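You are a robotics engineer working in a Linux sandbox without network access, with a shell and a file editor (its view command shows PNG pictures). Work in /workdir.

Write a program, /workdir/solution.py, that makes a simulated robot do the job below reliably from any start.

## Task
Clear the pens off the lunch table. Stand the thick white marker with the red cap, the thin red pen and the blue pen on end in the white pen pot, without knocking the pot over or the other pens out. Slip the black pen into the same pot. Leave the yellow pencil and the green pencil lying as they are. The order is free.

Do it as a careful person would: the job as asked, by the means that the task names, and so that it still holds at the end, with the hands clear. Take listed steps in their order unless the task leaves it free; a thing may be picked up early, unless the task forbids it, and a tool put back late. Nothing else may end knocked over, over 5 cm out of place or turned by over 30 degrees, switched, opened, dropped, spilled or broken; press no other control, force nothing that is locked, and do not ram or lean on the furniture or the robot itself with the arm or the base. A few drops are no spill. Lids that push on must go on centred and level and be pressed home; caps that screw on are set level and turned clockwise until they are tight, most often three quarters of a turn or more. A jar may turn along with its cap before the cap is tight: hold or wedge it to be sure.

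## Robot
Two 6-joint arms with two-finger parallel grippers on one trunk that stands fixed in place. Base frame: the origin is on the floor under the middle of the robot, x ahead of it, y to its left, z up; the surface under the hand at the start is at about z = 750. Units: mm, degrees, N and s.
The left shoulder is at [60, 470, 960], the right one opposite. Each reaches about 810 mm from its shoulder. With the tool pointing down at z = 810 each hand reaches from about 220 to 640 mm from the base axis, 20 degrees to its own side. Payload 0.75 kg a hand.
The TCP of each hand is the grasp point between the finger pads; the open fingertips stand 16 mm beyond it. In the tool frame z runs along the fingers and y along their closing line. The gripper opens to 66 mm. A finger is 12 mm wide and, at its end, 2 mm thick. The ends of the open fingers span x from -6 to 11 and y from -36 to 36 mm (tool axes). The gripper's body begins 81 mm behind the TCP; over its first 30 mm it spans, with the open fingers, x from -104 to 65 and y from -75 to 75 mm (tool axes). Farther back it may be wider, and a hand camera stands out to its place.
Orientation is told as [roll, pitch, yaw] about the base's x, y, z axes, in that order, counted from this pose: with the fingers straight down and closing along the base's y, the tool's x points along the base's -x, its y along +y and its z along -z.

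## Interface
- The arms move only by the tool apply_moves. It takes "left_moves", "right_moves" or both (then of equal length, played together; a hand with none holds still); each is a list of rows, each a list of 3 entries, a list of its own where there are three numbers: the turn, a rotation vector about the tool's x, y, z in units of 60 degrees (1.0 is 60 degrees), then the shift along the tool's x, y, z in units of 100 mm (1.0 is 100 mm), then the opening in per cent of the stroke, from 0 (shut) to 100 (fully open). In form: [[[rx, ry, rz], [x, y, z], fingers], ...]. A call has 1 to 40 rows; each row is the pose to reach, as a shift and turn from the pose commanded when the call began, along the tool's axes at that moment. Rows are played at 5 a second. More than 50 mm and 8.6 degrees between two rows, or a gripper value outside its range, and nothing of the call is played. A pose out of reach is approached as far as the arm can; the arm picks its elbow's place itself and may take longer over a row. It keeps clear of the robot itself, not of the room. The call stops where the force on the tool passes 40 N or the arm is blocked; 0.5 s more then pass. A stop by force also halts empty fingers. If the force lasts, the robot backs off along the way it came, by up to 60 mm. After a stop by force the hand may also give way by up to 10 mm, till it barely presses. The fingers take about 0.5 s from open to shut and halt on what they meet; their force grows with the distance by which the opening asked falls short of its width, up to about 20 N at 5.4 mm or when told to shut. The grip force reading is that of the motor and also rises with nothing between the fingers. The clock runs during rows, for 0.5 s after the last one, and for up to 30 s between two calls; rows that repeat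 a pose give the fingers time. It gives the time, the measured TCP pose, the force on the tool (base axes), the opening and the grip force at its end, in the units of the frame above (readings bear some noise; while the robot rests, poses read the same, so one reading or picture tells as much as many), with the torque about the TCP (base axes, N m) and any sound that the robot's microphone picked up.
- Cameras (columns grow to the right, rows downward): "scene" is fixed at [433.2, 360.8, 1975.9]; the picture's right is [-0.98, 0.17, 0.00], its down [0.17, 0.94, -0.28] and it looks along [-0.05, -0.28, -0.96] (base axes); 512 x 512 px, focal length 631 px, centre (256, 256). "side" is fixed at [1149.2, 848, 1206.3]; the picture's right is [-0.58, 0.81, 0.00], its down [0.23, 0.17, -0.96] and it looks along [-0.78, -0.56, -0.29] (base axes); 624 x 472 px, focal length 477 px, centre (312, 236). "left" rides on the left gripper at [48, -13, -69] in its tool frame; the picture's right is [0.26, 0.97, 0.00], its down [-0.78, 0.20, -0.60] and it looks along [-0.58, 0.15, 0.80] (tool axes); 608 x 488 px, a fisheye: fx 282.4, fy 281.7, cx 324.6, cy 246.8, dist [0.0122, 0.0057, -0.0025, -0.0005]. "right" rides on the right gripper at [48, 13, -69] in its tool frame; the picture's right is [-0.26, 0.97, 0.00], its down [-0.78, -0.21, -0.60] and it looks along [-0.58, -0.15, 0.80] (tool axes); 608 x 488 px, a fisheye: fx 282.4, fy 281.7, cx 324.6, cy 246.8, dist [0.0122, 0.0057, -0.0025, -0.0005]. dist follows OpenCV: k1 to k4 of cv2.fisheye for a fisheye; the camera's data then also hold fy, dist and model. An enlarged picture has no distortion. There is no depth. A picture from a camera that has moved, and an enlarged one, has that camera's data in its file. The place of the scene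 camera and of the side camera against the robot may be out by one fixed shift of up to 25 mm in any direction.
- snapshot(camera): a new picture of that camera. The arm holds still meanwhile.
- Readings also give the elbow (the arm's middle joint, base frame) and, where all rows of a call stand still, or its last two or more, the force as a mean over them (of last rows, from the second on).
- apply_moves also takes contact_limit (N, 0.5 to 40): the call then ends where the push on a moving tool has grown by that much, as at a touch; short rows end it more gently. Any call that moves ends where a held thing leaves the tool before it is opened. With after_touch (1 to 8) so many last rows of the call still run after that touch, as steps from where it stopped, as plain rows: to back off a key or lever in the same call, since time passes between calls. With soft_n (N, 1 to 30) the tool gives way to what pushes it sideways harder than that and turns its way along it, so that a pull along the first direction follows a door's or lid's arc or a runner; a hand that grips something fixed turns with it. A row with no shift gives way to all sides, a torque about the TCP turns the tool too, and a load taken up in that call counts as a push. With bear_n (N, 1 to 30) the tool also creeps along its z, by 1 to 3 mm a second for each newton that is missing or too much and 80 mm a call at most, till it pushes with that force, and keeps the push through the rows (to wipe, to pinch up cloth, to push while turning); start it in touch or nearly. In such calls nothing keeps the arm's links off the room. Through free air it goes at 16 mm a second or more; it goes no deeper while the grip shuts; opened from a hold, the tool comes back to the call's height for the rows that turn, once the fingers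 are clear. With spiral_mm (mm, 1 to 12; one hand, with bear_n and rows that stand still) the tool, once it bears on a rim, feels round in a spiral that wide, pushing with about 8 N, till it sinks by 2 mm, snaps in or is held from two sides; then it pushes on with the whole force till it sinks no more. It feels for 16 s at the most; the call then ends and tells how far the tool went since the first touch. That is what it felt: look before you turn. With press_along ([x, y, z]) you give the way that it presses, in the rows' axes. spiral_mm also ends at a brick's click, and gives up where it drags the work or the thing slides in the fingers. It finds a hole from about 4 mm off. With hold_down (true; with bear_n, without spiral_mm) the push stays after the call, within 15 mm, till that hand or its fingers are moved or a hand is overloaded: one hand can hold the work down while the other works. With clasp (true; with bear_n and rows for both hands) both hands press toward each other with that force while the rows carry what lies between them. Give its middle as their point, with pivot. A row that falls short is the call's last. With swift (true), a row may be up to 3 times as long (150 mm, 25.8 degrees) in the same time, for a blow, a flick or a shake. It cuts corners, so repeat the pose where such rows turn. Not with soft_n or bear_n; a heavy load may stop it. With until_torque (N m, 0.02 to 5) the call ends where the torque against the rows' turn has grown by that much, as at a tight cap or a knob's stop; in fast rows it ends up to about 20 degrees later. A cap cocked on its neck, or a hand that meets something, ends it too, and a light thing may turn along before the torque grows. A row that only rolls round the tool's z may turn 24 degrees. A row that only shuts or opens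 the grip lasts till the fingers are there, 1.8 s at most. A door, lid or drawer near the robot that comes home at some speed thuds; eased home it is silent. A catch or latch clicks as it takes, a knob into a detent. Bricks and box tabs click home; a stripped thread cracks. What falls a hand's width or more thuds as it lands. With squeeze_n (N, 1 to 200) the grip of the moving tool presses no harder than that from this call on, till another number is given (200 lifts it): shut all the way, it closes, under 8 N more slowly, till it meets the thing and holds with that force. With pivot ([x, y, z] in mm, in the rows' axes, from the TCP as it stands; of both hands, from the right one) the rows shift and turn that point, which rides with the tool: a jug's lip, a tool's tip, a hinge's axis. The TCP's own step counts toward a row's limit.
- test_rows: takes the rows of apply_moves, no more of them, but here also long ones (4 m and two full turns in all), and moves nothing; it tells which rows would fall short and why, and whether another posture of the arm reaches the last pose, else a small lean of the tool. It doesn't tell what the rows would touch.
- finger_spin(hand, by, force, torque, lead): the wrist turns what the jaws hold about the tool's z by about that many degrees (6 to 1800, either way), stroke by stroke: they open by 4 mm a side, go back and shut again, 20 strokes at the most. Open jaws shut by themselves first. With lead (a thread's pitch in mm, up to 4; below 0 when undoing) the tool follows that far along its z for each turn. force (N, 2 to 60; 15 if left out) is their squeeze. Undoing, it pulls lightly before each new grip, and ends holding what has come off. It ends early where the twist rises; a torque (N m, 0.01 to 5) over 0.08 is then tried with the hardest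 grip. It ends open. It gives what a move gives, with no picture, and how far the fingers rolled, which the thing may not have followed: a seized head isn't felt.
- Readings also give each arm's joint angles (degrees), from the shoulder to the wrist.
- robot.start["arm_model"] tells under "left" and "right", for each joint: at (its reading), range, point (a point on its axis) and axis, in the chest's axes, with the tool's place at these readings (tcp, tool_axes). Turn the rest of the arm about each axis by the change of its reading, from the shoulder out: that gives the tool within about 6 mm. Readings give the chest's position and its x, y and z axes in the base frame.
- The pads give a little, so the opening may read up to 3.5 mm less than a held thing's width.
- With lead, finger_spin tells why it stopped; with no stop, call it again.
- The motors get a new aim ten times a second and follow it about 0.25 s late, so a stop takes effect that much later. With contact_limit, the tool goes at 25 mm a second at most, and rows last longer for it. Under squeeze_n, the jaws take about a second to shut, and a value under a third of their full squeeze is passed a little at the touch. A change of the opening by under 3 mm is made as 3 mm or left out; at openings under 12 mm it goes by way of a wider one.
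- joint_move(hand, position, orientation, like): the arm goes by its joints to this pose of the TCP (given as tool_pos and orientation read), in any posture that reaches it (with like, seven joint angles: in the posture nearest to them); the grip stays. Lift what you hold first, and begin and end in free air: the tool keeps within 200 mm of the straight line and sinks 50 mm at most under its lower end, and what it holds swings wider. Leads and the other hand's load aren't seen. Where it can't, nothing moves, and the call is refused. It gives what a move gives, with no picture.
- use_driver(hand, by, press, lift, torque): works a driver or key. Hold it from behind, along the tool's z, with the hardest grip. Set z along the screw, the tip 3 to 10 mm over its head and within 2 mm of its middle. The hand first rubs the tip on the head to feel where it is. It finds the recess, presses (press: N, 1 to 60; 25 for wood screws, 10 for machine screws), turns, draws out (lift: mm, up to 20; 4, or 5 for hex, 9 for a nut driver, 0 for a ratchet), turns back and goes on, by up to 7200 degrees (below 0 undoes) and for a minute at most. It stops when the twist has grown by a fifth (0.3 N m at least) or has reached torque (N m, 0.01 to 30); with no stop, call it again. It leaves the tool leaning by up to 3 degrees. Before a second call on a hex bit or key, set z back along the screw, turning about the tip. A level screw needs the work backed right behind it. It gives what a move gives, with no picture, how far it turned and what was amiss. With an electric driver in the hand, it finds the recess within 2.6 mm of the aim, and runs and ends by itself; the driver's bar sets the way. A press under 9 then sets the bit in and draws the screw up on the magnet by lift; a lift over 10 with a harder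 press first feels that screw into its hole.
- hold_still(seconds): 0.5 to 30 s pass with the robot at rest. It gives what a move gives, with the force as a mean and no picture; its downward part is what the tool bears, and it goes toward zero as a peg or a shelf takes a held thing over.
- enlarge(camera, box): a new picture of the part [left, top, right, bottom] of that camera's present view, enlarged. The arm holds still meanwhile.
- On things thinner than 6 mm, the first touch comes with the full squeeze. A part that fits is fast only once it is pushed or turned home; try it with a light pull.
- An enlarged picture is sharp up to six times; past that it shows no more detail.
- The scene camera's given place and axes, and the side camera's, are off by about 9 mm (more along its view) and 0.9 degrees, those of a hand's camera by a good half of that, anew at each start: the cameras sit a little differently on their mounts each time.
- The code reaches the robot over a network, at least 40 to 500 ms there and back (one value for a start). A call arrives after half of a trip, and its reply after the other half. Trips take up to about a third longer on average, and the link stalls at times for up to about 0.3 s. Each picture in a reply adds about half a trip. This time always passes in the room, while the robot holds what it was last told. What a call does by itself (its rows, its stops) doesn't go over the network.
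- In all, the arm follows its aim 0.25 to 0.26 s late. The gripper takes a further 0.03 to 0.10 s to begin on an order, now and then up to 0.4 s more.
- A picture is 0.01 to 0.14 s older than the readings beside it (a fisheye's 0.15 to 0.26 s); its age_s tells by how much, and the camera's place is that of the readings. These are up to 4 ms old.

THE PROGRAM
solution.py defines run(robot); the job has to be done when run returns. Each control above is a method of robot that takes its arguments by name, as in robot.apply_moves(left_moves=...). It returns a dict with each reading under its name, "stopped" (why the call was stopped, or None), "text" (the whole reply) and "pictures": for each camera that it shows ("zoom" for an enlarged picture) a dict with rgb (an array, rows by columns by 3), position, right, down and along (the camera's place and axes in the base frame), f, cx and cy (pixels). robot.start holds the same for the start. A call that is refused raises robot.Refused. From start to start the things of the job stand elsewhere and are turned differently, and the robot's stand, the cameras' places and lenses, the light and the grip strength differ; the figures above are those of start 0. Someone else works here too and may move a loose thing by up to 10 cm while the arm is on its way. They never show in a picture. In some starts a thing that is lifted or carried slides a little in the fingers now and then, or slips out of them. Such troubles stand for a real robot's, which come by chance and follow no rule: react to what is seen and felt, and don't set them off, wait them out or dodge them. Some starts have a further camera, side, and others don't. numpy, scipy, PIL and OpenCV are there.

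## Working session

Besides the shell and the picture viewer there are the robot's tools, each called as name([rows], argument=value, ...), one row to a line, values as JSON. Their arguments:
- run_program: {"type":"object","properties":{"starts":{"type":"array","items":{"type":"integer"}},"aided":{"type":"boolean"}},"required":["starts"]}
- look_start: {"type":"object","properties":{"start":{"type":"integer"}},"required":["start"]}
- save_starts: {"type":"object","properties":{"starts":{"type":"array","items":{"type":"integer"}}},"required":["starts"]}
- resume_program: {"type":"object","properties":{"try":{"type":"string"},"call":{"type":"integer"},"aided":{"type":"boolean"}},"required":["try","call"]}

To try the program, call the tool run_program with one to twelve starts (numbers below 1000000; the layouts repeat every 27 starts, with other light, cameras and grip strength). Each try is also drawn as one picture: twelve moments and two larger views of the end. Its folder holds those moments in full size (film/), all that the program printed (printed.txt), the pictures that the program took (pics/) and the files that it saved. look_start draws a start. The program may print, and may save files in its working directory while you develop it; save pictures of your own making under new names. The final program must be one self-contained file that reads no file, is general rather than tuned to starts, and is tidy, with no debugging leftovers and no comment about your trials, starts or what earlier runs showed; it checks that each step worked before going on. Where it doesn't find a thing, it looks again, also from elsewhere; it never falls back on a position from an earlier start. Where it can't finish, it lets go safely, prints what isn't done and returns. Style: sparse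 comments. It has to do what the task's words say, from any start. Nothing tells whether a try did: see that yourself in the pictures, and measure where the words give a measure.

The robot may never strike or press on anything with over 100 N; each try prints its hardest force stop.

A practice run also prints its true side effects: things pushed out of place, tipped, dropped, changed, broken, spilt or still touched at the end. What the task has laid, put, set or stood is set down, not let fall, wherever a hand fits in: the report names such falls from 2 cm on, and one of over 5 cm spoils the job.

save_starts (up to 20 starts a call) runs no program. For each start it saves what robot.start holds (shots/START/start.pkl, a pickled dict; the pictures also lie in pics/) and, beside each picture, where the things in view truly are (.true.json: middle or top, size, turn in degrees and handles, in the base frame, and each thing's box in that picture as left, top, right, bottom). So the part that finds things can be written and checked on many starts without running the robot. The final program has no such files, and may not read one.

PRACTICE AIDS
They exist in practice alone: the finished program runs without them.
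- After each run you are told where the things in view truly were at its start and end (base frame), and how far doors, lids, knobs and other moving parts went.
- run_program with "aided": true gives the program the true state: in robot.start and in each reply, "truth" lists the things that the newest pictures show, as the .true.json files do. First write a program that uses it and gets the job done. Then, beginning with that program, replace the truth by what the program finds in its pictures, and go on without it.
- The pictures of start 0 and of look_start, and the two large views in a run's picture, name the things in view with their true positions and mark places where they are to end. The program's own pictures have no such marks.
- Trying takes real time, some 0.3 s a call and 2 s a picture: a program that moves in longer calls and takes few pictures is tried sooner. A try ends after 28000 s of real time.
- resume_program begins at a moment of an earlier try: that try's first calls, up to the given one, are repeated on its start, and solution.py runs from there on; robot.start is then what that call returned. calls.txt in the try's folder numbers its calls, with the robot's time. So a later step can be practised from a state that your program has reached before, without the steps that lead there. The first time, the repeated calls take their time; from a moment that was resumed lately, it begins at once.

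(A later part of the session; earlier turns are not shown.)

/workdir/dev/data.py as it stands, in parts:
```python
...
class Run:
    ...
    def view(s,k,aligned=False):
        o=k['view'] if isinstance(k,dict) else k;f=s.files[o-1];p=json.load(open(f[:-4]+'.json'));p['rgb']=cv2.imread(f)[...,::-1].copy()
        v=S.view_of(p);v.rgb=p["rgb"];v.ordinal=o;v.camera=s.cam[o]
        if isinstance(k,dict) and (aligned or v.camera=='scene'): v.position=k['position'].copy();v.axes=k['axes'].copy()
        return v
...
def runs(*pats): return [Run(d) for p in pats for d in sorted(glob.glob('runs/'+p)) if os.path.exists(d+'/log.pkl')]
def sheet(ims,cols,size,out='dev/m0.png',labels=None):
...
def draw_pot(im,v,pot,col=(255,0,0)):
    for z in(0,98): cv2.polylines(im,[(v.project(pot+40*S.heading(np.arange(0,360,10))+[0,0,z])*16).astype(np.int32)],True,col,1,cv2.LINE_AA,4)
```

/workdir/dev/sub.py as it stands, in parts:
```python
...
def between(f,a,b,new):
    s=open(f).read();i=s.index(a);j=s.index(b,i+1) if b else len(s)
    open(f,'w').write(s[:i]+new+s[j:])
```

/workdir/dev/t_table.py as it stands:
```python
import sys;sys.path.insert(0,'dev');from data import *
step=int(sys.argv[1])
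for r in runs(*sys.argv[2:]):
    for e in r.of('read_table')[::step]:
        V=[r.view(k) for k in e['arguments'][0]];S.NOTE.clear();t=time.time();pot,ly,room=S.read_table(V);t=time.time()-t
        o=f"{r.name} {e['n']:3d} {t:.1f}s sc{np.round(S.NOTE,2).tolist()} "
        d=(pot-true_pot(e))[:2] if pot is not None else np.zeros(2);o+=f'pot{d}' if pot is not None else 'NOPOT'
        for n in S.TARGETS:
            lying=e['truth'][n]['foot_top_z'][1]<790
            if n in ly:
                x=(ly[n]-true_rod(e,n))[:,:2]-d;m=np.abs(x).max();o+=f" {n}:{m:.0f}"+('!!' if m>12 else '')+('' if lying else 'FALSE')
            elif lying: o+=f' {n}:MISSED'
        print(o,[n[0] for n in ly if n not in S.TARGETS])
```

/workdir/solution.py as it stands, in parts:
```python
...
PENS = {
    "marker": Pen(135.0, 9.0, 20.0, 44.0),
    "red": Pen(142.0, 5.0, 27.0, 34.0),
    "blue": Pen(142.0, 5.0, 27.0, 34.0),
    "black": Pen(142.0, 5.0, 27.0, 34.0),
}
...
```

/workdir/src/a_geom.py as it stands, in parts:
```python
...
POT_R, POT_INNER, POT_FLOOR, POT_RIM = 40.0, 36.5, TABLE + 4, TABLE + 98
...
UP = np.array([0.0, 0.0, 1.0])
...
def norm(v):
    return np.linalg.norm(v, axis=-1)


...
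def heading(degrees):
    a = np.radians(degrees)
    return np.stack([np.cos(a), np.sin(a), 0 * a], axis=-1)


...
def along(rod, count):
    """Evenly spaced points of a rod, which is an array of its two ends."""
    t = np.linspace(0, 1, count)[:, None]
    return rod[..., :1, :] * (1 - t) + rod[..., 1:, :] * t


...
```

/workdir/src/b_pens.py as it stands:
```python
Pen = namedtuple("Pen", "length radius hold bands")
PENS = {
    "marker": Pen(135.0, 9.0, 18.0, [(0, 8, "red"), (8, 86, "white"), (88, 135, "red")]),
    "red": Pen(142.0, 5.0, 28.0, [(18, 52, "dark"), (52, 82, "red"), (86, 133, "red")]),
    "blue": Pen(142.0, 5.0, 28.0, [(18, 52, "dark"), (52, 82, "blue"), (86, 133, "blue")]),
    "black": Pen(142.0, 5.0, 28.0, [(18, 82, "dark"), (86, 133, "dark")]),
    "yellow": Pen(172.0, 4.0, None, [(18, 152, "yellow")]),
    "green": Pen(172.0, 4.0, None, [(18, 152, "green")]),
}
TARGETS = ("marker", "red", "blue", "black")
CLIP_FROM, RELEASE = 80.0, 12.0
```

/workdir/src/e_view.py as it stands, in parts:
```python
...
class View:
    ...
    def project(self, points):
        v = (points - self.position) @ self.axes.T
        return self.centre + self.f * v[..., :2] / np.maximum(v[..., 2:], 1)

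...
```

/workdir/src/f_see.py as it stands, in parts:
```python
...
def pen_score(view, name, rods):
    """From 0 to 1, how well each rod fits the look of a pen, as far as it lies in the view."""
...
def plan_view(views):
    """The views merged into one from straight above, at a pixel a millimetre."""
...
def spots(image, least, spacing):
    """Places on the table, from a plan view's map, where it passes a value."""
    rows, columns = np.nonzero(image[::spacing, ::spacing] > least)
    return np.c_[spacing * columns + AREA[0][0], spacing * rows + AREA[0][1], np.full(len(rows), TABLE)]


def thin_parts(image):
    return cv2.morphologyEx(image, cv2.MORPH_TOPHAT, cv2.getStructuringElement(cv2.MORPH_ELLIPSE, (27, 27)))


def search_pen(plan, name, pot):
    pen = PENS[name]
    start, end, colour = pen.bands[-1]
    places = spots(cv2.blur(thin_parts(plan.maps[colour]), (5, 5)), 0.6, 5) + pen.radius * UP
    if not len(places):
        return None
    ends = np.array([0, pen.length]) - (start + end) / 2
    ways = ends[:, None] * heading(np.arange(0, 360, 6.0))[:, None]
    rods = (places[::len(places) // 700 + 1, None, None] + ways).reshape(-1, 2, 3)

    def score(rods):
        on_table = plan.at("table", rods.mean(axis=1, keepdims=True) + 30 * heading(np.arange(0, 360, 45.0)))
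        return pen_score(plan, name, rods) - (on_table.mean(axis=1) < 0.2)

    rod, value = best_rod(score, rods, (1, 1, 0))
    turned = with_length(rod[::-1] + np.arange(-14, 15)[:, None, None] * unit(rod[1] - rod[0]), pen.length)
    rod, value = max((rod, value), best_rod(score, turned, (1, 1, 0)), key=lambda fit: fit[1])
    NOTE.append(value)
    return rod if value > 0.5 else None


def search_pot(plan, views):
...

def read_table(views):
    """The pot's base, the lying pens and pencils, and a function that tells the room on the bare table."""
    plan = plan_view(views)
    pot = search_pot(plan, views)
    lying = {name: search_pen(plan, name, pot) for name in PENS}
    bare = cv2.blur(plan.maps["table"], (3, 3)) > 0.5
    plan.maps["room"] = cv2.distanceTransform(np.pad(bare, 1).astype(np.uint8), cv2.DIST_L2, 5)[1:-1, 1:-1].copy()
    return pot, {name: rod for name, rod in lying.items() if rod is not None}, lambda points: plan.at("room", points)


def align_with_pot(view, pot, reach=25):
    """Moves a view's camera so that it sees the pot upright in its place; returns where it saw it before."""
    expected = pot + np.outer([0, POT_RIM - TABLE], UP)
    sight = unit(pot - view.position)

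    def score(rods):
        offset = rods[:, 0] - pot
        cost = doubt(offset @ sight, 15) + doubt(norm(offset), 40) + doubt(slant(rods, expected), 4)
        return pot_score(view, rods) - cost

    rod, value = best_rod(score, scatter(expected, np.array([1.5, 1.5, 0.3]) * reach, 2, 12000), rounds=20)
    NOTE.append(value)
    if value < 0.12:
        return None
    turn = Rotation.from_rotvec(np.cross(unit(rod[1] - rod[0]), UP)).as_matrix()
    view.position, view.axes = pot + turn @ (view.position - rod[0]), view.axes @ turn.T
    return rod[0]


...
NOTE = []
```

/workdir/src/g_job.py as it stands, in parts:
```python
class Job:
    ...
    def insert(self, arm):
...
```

View /workdir/dev/m0.png

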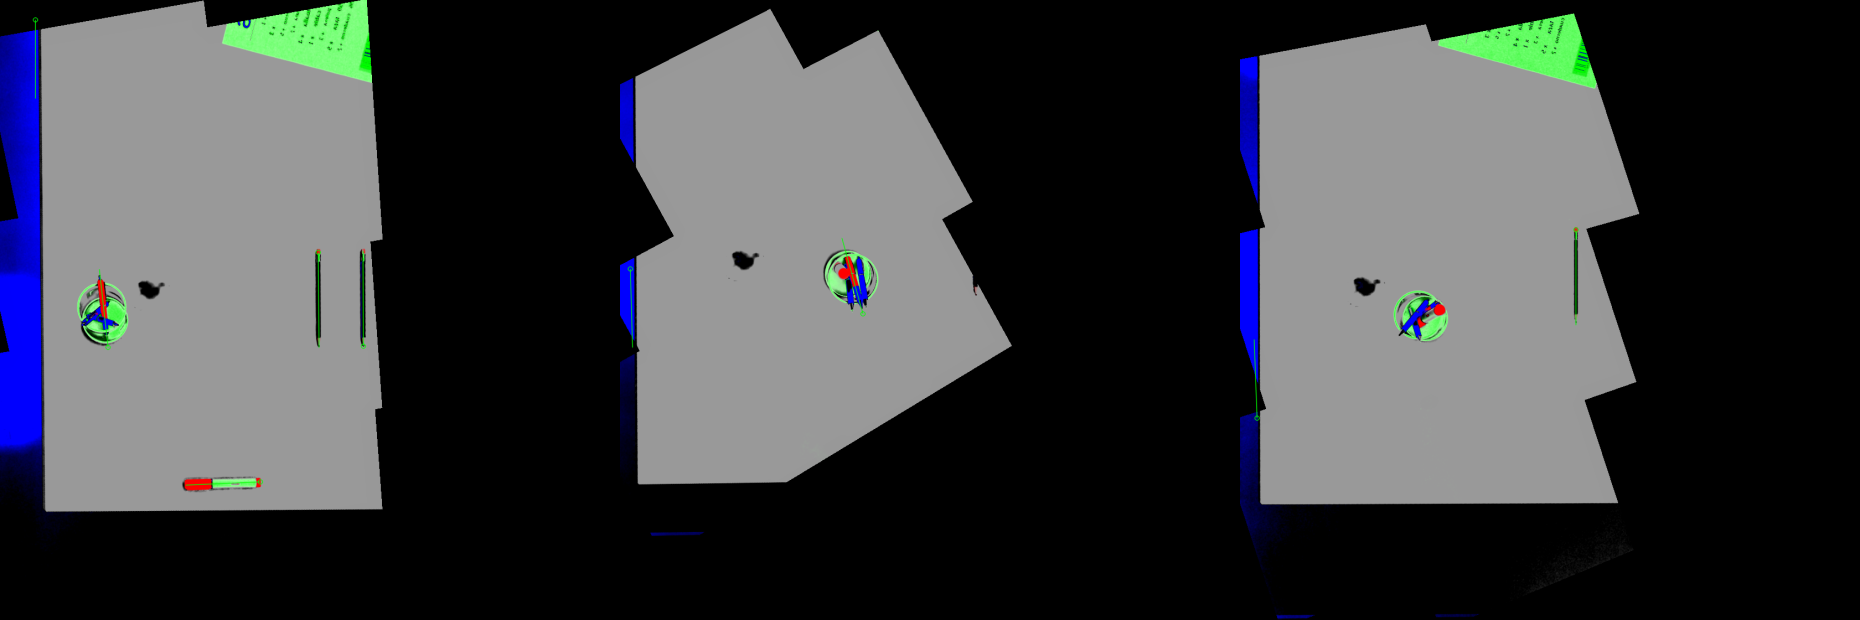

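```bash
cd /workdir; python - <<'E'
import sys;sys.path.insert(0,'dev');from sub import *
F='src/f_see.py'
sub(F,('''    places = spots(cv2.blur(thin_parts(plan.maps[colour]), (5, 5)), 0.6, 5) + pen.radius * UP
''','''    places = spots(cv2.blur(thin_parts(plan.maps[colour]), (5, 5)) * plan.maps["top"], 0.6, 5) + pen.radius * UP
'''),
('''        on_table = plan.at("table", rods.mean(axis=1, keepdims=True) + 30 * heading(np.arange(0, 360, 45.0)))
        return pen_score(plan, name, rods) - (on_table.mean(axis=1) < 0.2)
''','''        in_pot = norm(along(rods, 9) - pot).min(axis=1) < POT_R
        return pen_score(plan, name, rods) * plan.at("top", rods.mean(axis=1)) - in_pot
'''),
('return rod if value > 0.5 else None','return rod if value > 0.58 else None'))
between(F,'def read_table','def align_with','''def read_table(views):
    """The pot's base, the lying pens and pencils, and a function that tells the room on the bare table."""
    plan = plan_view(views)
    pot = search_pot(plan, views)
    bare = (cv2.blur(plan.maps["table"], (3, 3)) > 0.5).astype(np.uint8)
    outlines = cv2.findContours(bare, cv2.RETR_EXTERNAL, cv2.CHAIN_APPROX_SIMPLE)[0]
    if pot is None or not outlines:
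        return None
    hull = cv2.convexHull(max(outlines, key=cv2.contourArea))
    plan.maps["top"] = cv2.fillConvexPoly(np.zeros(bare.shape, np.float32), hull, 1)
    plan.maps["room"] = cv2.distanceTransform(np.pad(bare, 1), cv2.DIST_L2, 5)[1:-1, 1:-1].copy()
    lying = {name: search_pen(plan, name, pot) for name in PENS}
    return pot, {name: rod for name, rod in lying.items() if rod is not None}, lambda points: plan.at("room", points)


''')
E
python dev/t_table.py 1 '008*' '009*' | grep -E 'FALSE|MISS|!!|NOPOT'
cat > dev/t_pot.py <<'E'
import sys;sys.path.insert(0,'dev');from data import *
ims=[];lab=[];T=[]
for r in runs(*sys.argv[1:]):
    out=[]
    for e in r.of('align_with_pot'):
        v=r.view(e['arguments'][0]);pot=np.array(e['arguments'][1]);S.NOTE.clear();a0=v.axes.copy();t=time.time();raw=S.align_with_pot(v,pot,25);T.append(time.time()-t)
        tilt=np.degrees(np.linalg.norm(cv2.Rodrigues(a0.T@v.axes)[0]))
        out.append(f"{v.camera[0]}{S.NOTE[0]:.2f}"+(f"({(raw-pot).round().astype(int).tolist()},{tilt:.0f})".replace(' ','') if raw is not None else '(FAIL)'))
        im=v.rgb.copy();draw_pot(im,v,pot);c=v.project(pot+[0,0,50]).astype(int);w=int(v.f*85/np.linalg.norm(pot-v.position));im=np.pad(im,((w,w),(w,w),(0,0)))[max(c[1],0):c[1]+2*w,max(c[0],0):c[0]+2*w]
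        if im.size: ims.append((S.NOTE[0],im,f'{r.name[4:]} {v.ordinal} {S.NOTE[0]:.2f}'))
    print(r.name,' '.join(out[::2]))
ims.sort(key=lambda x:x[0]);print(len(ims),np.mean(T));pick=ims[:24]+ims[24::max(1,(len(ims)-24)//8)][:8]
sheet([i[1] for i in pick],8,235,labels=[i[2] for i in pick])
E
python dev/t_pot.py '008*' '009*'
```

```text
008_start0 r0.68([-13,-10,-4],3) s0.16([-16,2,1],2) r0.60([-13,-10,-4],3) r0.49([-12,-10,-3],3) s0.45([-14,-2,1],2) r0.67([-13,-10,-4],3) l0.74([7,-14,12],4) s0.66([-14,4,21],2) l0.74([7,-14,12],4) l0.69([7,-13,13],4) s0.53([-17,1,8],0) l0.76([8,-14,12],3) l0.69([8,-15,12],4) s0.68([-16,7,26],1) l0.66([8,-14,12],4) l0.60([7,-14,12],4) s0.57([-14,5,24],1) l0.70([8,-14,11],3) r0.56([-13,-10,-4],3) s0.09(FAIL) r0.48([-12,-11,-3],3) r0.54([-12,-10,-3],3) s0.34([-20,1,8],2) r0.62([-13,-10,-4],3)
009_start12 s0.63([-12,-5,13],2) s0.63([-12,-5,13],2) l0.78([-3,24,-13],2) l0.79([-17,3,1],2) s0.61([-12,-5,13],2) l0.69([-9,15,-8],2) l0.39([-9,15,-7],2) s0.56([-10,-7,16],1) r0.78([-7,7,26],5) r0.54([-1,11,20],5) l0.78([-17,4,2],2) l0.47([-9,16,-8],2) s0.53([-12,-9,31],0) l0.52([-10,15,-8],2)
009_start2 s0.58([-11,-2,4],1) r0.65([-9,-6,1],3) r0.39([-4,-4,-3],3) r0.62([1,2,14],4) r0.49([-16,-13,-10],2) s0.58([-15,6,22],1) r0.52([1,3,15],4) r0.48([-16,-13,-9],2) s0.54([-15,5,21],1) s0.53([-15,4,17],1) s0.53([-15,4,17],1) r0.45([-16,-13,-10],2) r0.44([-16,-14,-9],2) l0.30([-12,-19,6],2)
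009_start20 s0.96([-15,-2,11],1) s0.93([-14,-1,13],0) r0.89([-9,3,24],5) r0.66([-27,-2,1],3) s0.89([-13,-1,17],1) r0.87([-10,2,25],5) r0.55([-27,-1,1],3) s0.92([-12,-3,23],1) r0.95([-10,3,24],5) r0.76([-9,3,24],5) r0.85([-9,2,25],5) r0.61([-27,-2,1],3) s0.82([-12,-3,21],1) l0.67([-12,-16,1],4)
009_start6 s0.81([-10,-4,14],1) s0.82([-9,-6,15],1) r0.99([5,-8,6],0) r0.68([5,-8,7],1) l0.65([2,4,18],3) l0.86([12,5,13],1) s0.72([-9,-6,11],1) r0.90([4,-9,6],0) r0.64([5,-9,6],0) l0.81([12,4,12],1) l0.53([2,5,18],2) s0.63([-9,-5,12],0) l0.55([1,5,19],2)
155 0.21146306683940272
```

View /workdir/dev/m0.png

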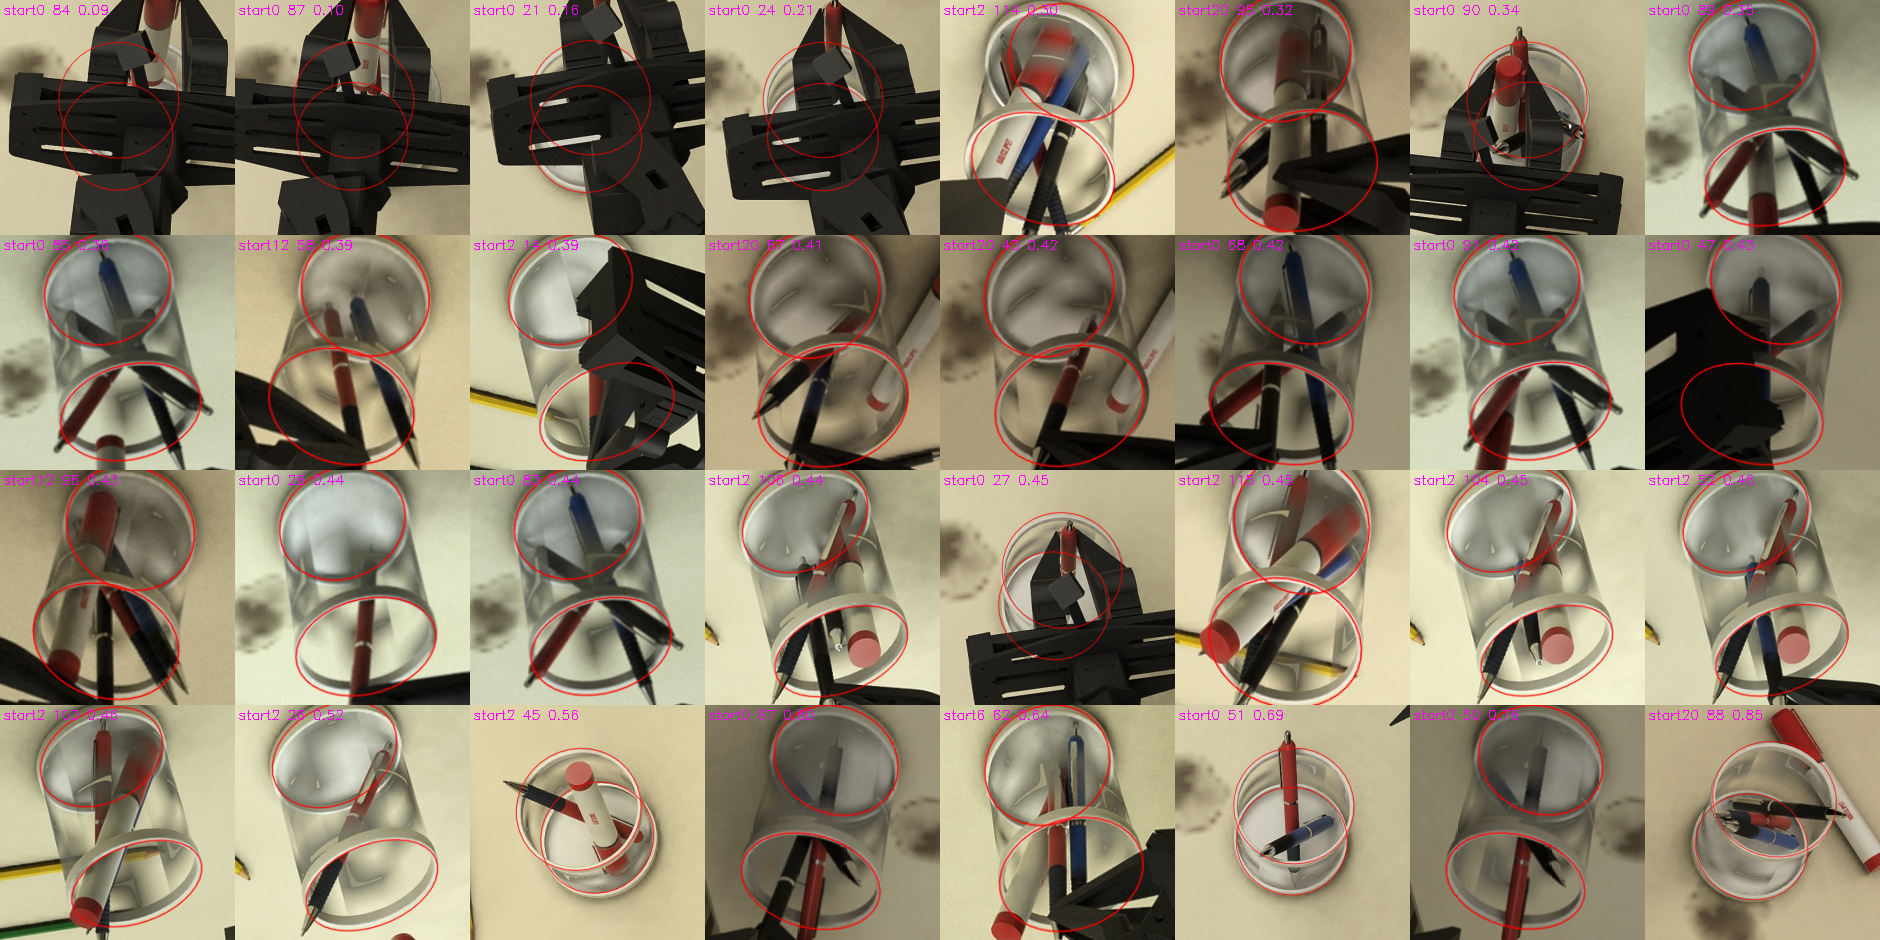

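```bash
cd /workdir && ls -la . src dev runs && wc -l src/*.py && cat dev/build.sh
```

```text
.:
total 64
drwxr-xr-x  8 agent agent  4096 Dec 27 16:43 .
drwxr-xr-x 22 root  root   4096 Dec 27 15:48 ..
drwxr-xr-x  2 agent agent  4096 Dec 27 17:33 dev
drwxr-xr-x  2 agent agent  4096 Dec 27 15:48 pics
drwxr-xr-x 15 agent agent  4096 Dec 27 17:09 runs
drwxr-xr-x 42 agent agent  4096 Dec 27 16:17 shots
-rw-r--r--  1 agent agent 32673 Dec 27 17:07 solution.py
drwxr-xr-x  2 agent agent  4096 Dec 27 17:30 src
drwxr-xr-x  3 agent agent  4096 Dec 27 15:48 start0

dev:
total 7548
drwxr-xr-x 2 agent agent    4096 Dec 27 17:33 .
drwxr-xr-x 8 agent agent    4096 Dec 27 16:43 ..
-rwxr-xr-x 1 agent agent     410 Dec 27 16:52 build.sh
-rw-r--r-- 1 agent agent     913 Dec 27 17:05 calls.py
-rw-r--r-- 1 agent agent    1613 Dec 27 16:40 camerr.py
-rw-r--r-- 1 agent agent    2455 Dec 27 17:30 data.py
-rw-r--r-- 1 agent agent    3521 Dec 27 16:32 exphead.py
-rw-r--r-- 1 agent agent    1013 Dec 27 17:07 fake.py
-rw-r--r-- 1 agent agent    1708 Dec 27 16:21 kin.py
-rw-r--r-- 1 agent agent    1062 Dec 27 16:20 kin0.py
-rw-r--r-- 1 agent agent 2781172 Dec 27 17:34 m0.png
-rw-r--r-- 1 agent agent 1808156 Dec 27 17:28 m1.png
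-rw-r--r-- 1 agent agent 3038202 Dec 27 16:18 m2.png
-rw-r--r-- 1 agent agent     663 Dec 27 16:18 mont.py
-rw-r--r-- 1 agent agent     794 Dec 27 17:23 moves.py
-rw-r--r-- 1 agent agent     276 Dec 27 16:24 mp.py
-rw-r--r-- 1 agent agent    1041 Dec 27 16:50 plantest.py
-rw-r--r-- 1 agent agent    1074 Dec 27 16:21 reach.py
-rw-r--r-- 1 agent agent    3337 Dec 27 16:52 rec.py
-rw-r--r-- 1 agent agent    1524 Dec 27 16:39 shape.py
-rw-r--r-- 1 agent agent     487 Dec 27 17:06 sheet.py
-rw-r--r-- 1 agent agent     433 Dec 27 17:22 stops.py
-rw-r--r-- 1 agent agent     289 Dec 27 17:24 sub.py
-rw-r--r-- 1 agent agent     911 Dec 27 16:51 t1.py
-rw-r--r-- 1 agent agent    1051 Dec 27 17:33 t_pot.py
-rw-r--r-- 1 agent agent     799 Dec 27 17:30 t_table.py
-rw-r--r-- 1 agent agent     732 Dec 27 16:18 tab.py

runs:
total 60
drwxr-xr-x 15 agent agent 4096 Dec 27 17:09 .
drwxr-xr-x  8 agent agent 4096 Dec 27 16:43 ..
drwxr-xr-x  4 agent agent 4096 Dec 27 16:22 003_start0
drwxr-xr-x  4 agent agent 4096 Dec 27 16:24 004_start0
drwxr-xr-x  4 agent agent 4096 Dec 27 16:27 005_start6
drwxr-xr-x  4 agent agent 4096 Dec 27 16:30 006_start0
drwxr-xr-x  4 agent agent 4096 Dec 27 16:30 006_start25
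drwxr-xr-x  4 agent agent 4096 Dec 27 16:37 007_start0
drwxr-xr-x  4 agent agent 4096 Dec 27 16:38 007_start22
drwxr-xr-x  4 agent agent 4096 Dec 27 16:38 007_start7
drwxr-xr-x  4 agent agent 4096 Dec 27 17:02 008_start0
drwxr-xr-x  4 agent agent 4096 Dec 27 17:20 009_start12
drwxr-xr-x  4 agent agent 4096 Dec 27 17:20 009_start2
drwxr-xr-x  4 agent agent 4096 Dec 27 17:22 009_start20
drwxr-xr-x  4 agent agent 4096 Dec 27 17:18 009_start6

src:
total 64
drwxr-xr-x 2 agent agent  4096 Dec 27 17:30 .
drwxr-xr-x 8 agent agent  4096 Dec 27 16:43 ..
-rw-r--r-- 1 agent agent  1971 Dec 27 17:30 a_geom.py
-rw-r--r-- 1 agent agent   606 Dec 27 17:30 b_pens.py
-rw-r--r-- 1 agent agent  6241 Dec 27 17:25 c_arm.py
-rw-r--r-- 1 agent agent 12328 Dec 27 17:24 d_plan.py
-rw-r--r-- 1 agent agent  3263 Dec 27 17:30 e_view.py
-rw-r--r-- 1 agent agent 10994 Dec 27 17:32 f_see.py
-rw-r--r-- 1 agent agent  7928 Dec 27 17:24 g_job.py
   73 src/a_geom.py
   13 src/b_pens.py
  133 src/c_arm.py
  231 src/d_plan.py
   70 src/e_view.py
  230 src/f_see.py
  182 src/g_job.py
  932 total
#!/bin/bash
# usage: build.sh fake|rec|final
cd /workdir
parts="src/a_geom.py src/b_pens.py src/c_arm.py src/d_plan.py src/e_view.py $(ls src/f_*.py 2>/dev/null) src/g_job.py"
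case $1 in
 fake) cat $parts dev/rec.py dev/fake.py > solution.py;;
 rec) cat $parts dev/rec.py > solution.py;;
 final) cat $parts > solution.py;;
esac
python -c "import ast;ast.parse(open('solution.py').read())" && wc -l solution.py
```

```bash
cd /workdir && cat src/a_geom.py src/b_pens.py src/c_arm.py
```

```text
"""Stands the marker and the three pens in the pen pot and leaves the pencils alone."""
from collections import defaultdict, namedtuple
from itertools import product, takewhile

import cv2
import numpy as np
from scipy.optimize import least_squares, minimize
from scipy.spatial.transform import Rotation

TABLE = 750.0
POT_R, POT_INNER, POT_FLOOR, POT_RIM = 40.0, 36.5, TABLE + 4, TABLE + 98
SHELF = np.array([175.0, 615.0, 835.0])
AREA = (160, -520), (900, 600)
CREAM = (1.0, 0.95, 0.76)
UP = np.array([0.0, 0.0, 1.0])
DOWN = np.diag([-1.0, 1.0, -1.0])

UPPER_ARM, FOREARM, HAND = np.array([59.55, 0.0, 300.0]), 300.0, 199.7
Q_MIN = np.array([-175, -104, 2, -175, -105, -175])
Q_MAX = np.array([175, 70, 178, 175, 126, 175])
STROKE, FINGER_END, FINGER_HALF = 66.0, 16.0, 6.0


def rot(axis, degrees):
    c, s = np.cos(np.radians(degrees)), np.sin(np.radians(degrees))
    i, j = {"x": (1, 2), "y": (2, 0), "z": (0, 1)}[axis]
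    m = np.eye(3)
    m[i, i], m[j, j], m[j, i], m[i, j] = c, c, s, -s
    return m


def norm(v):
    return np.linalg.norm(v, axis=-1)


def unit(v):
    return v / norm(v)[..., None]


def bearing(v):
    return np.degrees(np.arctan2(v[1], v[0]))


def heading(degrees):
    a = np.radians(degrees)
    return np.stack([np.cos(a), np.sin(a), 0 * a], axis=-1)


def wrap(degrees):
    return (degrees + 180) % 360 - 180


def along(rod, count):
    """Evenly spaced points of a rod, which is an array of its two ends."""
    t = np.linspace(0, 1, count)[:, None]
    return rod[..., :1, :] * (1 - t) + rod[..., 1:, :] * t


def rod_distance(points, rod):
    d = rod[1] - rod[0]
    t = np.clip((points - rod[0]) @ d / (d @ d), 0, 1)
    return norm(points - rod[0] - t[..., None] * d)


def box_distance(*beyond):
    beyond = np.stack(beyond, axis=-1)
    return norm(np.maximum(beyond, 0)) + np.minimum(beyond.max(axis=-1), 0)


def camera_axes(picture):
    return np.array([picture["right"], picture["down"], picture["along"]], float)


Pen = namedtuple("Pen", "length radius hold bands")
PENS = {
    "marker": Pen(135.0, 9.0, 18.0, [(0, 8, "red"), (8, 86, "white"), (88, 135, "red")]),
    "red": Pen(142.0, 5.0, 28.0, [(18, 52, "dark"), (52, 82, "red"), (86, 133, "red")]),
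    "blue": Pen(142.0, 5.0, 28.0, [(18, 52, "dark"), (52, 82, "blue"), (86, 133, "blue")]),
    "black": Pen(142.0, 5.0, 28.0, [(18, 82, "dark"), (86, 133, "dark")]),
    "yellow": Pen(172.0, 4.0, None, [(18, 152, "yellow")]),
    "green": Pen(172.0, 4.0, None, [(18, 152, "green")]),
}
TARGETS = ("marker", "red", "blue", "black")
CLIP_FROM, RELEASE = 80.0, 12.0


class Trouble(Exception):
    """A step did not work out; the job looks again and plans anew."""


Grip = namedtuple("Grip", "name rod foot down")


def hand_spheres(opening):
    """The gripper as rows of x, y, z and radius in tool axes; the fingertips come first."""
    h = opening / 2
    fingers = [(0, h + 1, 10, 6), (0, h + 4, -5, 11), (-10, h + 11, -30, 12), (10, h + 11, -30, 12),
               (-16, h + 16, -54, 13), (16, h + 16, -54, 13)]
    rows = [(x, side * y, z, r) for x, y, z, r in fingers for side in (1, -1)]
    rows += [(x, y, -89, 17) for x in (-10, 10) for y in (-62, -32, 0, 32, 62)]
    rows += [(50, 0, -74, 20), (-88, 0, -120, 32), (-50, 0, -122, 22)]
    rows += [(0, 0, z, 36) for z in (-130, -165, -200)]
    return np.array(rows, float)


class Arm:
    def __init__(self, robot, name):
        self.robot, self.name = robot, name
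        self.sign = 1 if name == "right" else -1
        self.shoulder = np.array(robot.start["chest position"]) + robot.start["arm_model"][name]["point"][1]
        self.read(robot.start)
        self.aim_p, self.aim_r, self.opening = self.p, self.r, STROKE
        self.grip = self.partner = None
        camera = robot.start["pictures"][name]
        self.mount = self.r.T @ (camera["position"] - self.p), camera_axes(camera) @ self.r
        self.rest = self.solve(self.shoulder + [180, -40 * self.sign, 100], DOWN)

    def read(self, reply):
        self.p = np.array(reply[self.name + "_tool_pos"], float)
        self.r = Rotation.from_euler("xyz", reply[self.name + "_orientation"], degrees=True).as_matrix() @ DOWN
        self.q = np.delete(reply[self.name + "_joint angles"], 2)
        self.width = reply[self.name + "_gripper_width"]
        self.push = reply[self.name + "_force"][2]

    def forward(self, q):
        r = rot("z", self.sign * q[0]) @ rot("y", q[1])
        elbow = self.shoulder + r @ UPPER_ARM
        r = r @ rot("y", q[2])
        wrist = elbow + FOREARM * r[:, 2]
        r = r @ rot("z", self.sign * q[3]) @ rot("y", q[4]) @ rot("z", self.sign * q[5])
        return wrist + HAND * r[:, 2], r, elbow

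    def solve(self, p, r):
        """Joint angles for a pose, well off the limits and the singular postures, or None."""
        w = p - HAND * r[:, 2] - self.shoulder
        d, upper = norm(w), norm(UPPER_ARM)
        if not 150 < d < upper + FOREARM - 12:
            return None
        crook = np.degrees(np.arctan2(UPPER_ARM[0], UPPER_ARM[2]))
        bend = np.degrees(np.arccos((d * d - upper ** 2 - FOREARM ** 2) / (2 * upper * FOREARM)))
        rise = np.degrees(np.arccos((d * d + upper ** 2 - FOREARM ** 2) / (2 * upper * d)))
        waist, lift = bearing(w), np.degrees(np.arccos(w[2] / d)) - rise - crook
        m = (rot("z", waist) @ rot("y", lift + bend + crook)).T @ r
        q = np.array([self.sign * waist, lift, bend + crook, self.sign * bearing(m[:, 2]),
                      np.degrees(np.arccos(np.clip(m[2, 2], -1, 1))), self.sign * bearing([-m[2, 0], m[2, 1]])])
        return q if q[4] > 18 and np.all(q > Q_MIN + 4) and np.all(q < Q_MAX - 4) else None

    def body(self, q, opening=None):
        """Spheres that cover the hand, the pen that it holds and the forearm."""
        p, r, elbow = self.forward(q)
        hand = hand_spheres(self.opening if opening is None else opening)
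        if self.grip and opening is None:
            hand = np.vstack([hand, np.c_[along(self.grip.rod, 8), np.full(8, PENS[self.grip.name].radius)]])
        forearm = along(np.array([p - HAND * r[:, 2], elbow]), 6)[1:]
        return np.vstack([np.c_[p + hand[:, :3] @ r.T, hand[:, 3]], np.c_[forearm, np.full(5, 35)]])

    def finish(self, reply):
        self.read(reply)
        self.partner.read(reply)
        if reply["stopped"]:
            self.aim_p, self.aim_r = self.p, self.r
            raise Trouble(reply["stopped"])
        if "out of reach" in reply["text"]:
            self.aim_p, self.aim_r = self.p, self.r
            raise Trouble(f"the {self.name} arm fell short")

    def swing(self, q):
        p, r, _ = self.forward(q)
        try:
            reply = self.robot.joint_move(
                hand=self.name, position=p.tolist(), like=np.insert(q, 2, 0).tolist(),
                orientation=Rotation.from_matrix(r @ DOWN).as_euler("xyz", degrees=True).tolist())
        except self.robot.Refused as refusal:
            raise Trouble(str(refusal))
        self.aim_p, self.aim_r = p, r
        self.finish(reply)

    def move(self, p, r=None, opening=None, step=25.0, **options):
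        """A straight move of the commanded pose."""
        r = self.aim_r if r is None else r
        self.opening = self.opening if opening is None else opening
        turn = Rotation.from_matrix(self.aim_r.T @ r).as_rotvec(degrees=True)
        shift = self.aim_r.T @ (p - self.aim_p)
        count = int(np.clip(np.ceil(max(norm(shift) / step, norm(turn) / 6)), 1, 40))
        rows = [[(turn * k / 60).tolist(), (shift * k / 100).tolist(), 100 * self.opening / STROKE]
                for k in np.arange(1, count + 1) / count]
        try:
            reply = self.robot.apply_moves(**{self.name + "_moves": rows}, **options)
        except self.robot.Refused as refusal:
            raise Trouble(str(refusal))
        self.aim_p, self.aim_r = p, r
        self.finish(reply)

    def set_fingers(self, opening, **options):
        self.move(self.aim_p, opening=opening, **options)

    def check_grip(self):
        name = self.grip.name
        if abs(self.width - 2 * PENS[name].radius) > 4:
            self.grip = None
            raise Trouble(f"the {name} pen is no longer in the hand")

    def let_go(self, opening):
        self.grip = None
        self.set_fingers(opening)

    def lag(self):
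        return self.p[2] - self.aim_p[2]

    def touch_down(self, most):
        """Sinks in short steps until the tool stays behind its command, then takes the push off the table."""
        for _ in range(int(most / 4)):
            before = self.p[2]
            self.move(self.aim_p - 4 * UP)
            if before - self.p[2] < 1.5 < self.lag():
                return self.move(self.aim_p + (self.lag() + 6) * UP)
        raise Trouble("the table was not felt where it was expected")
```

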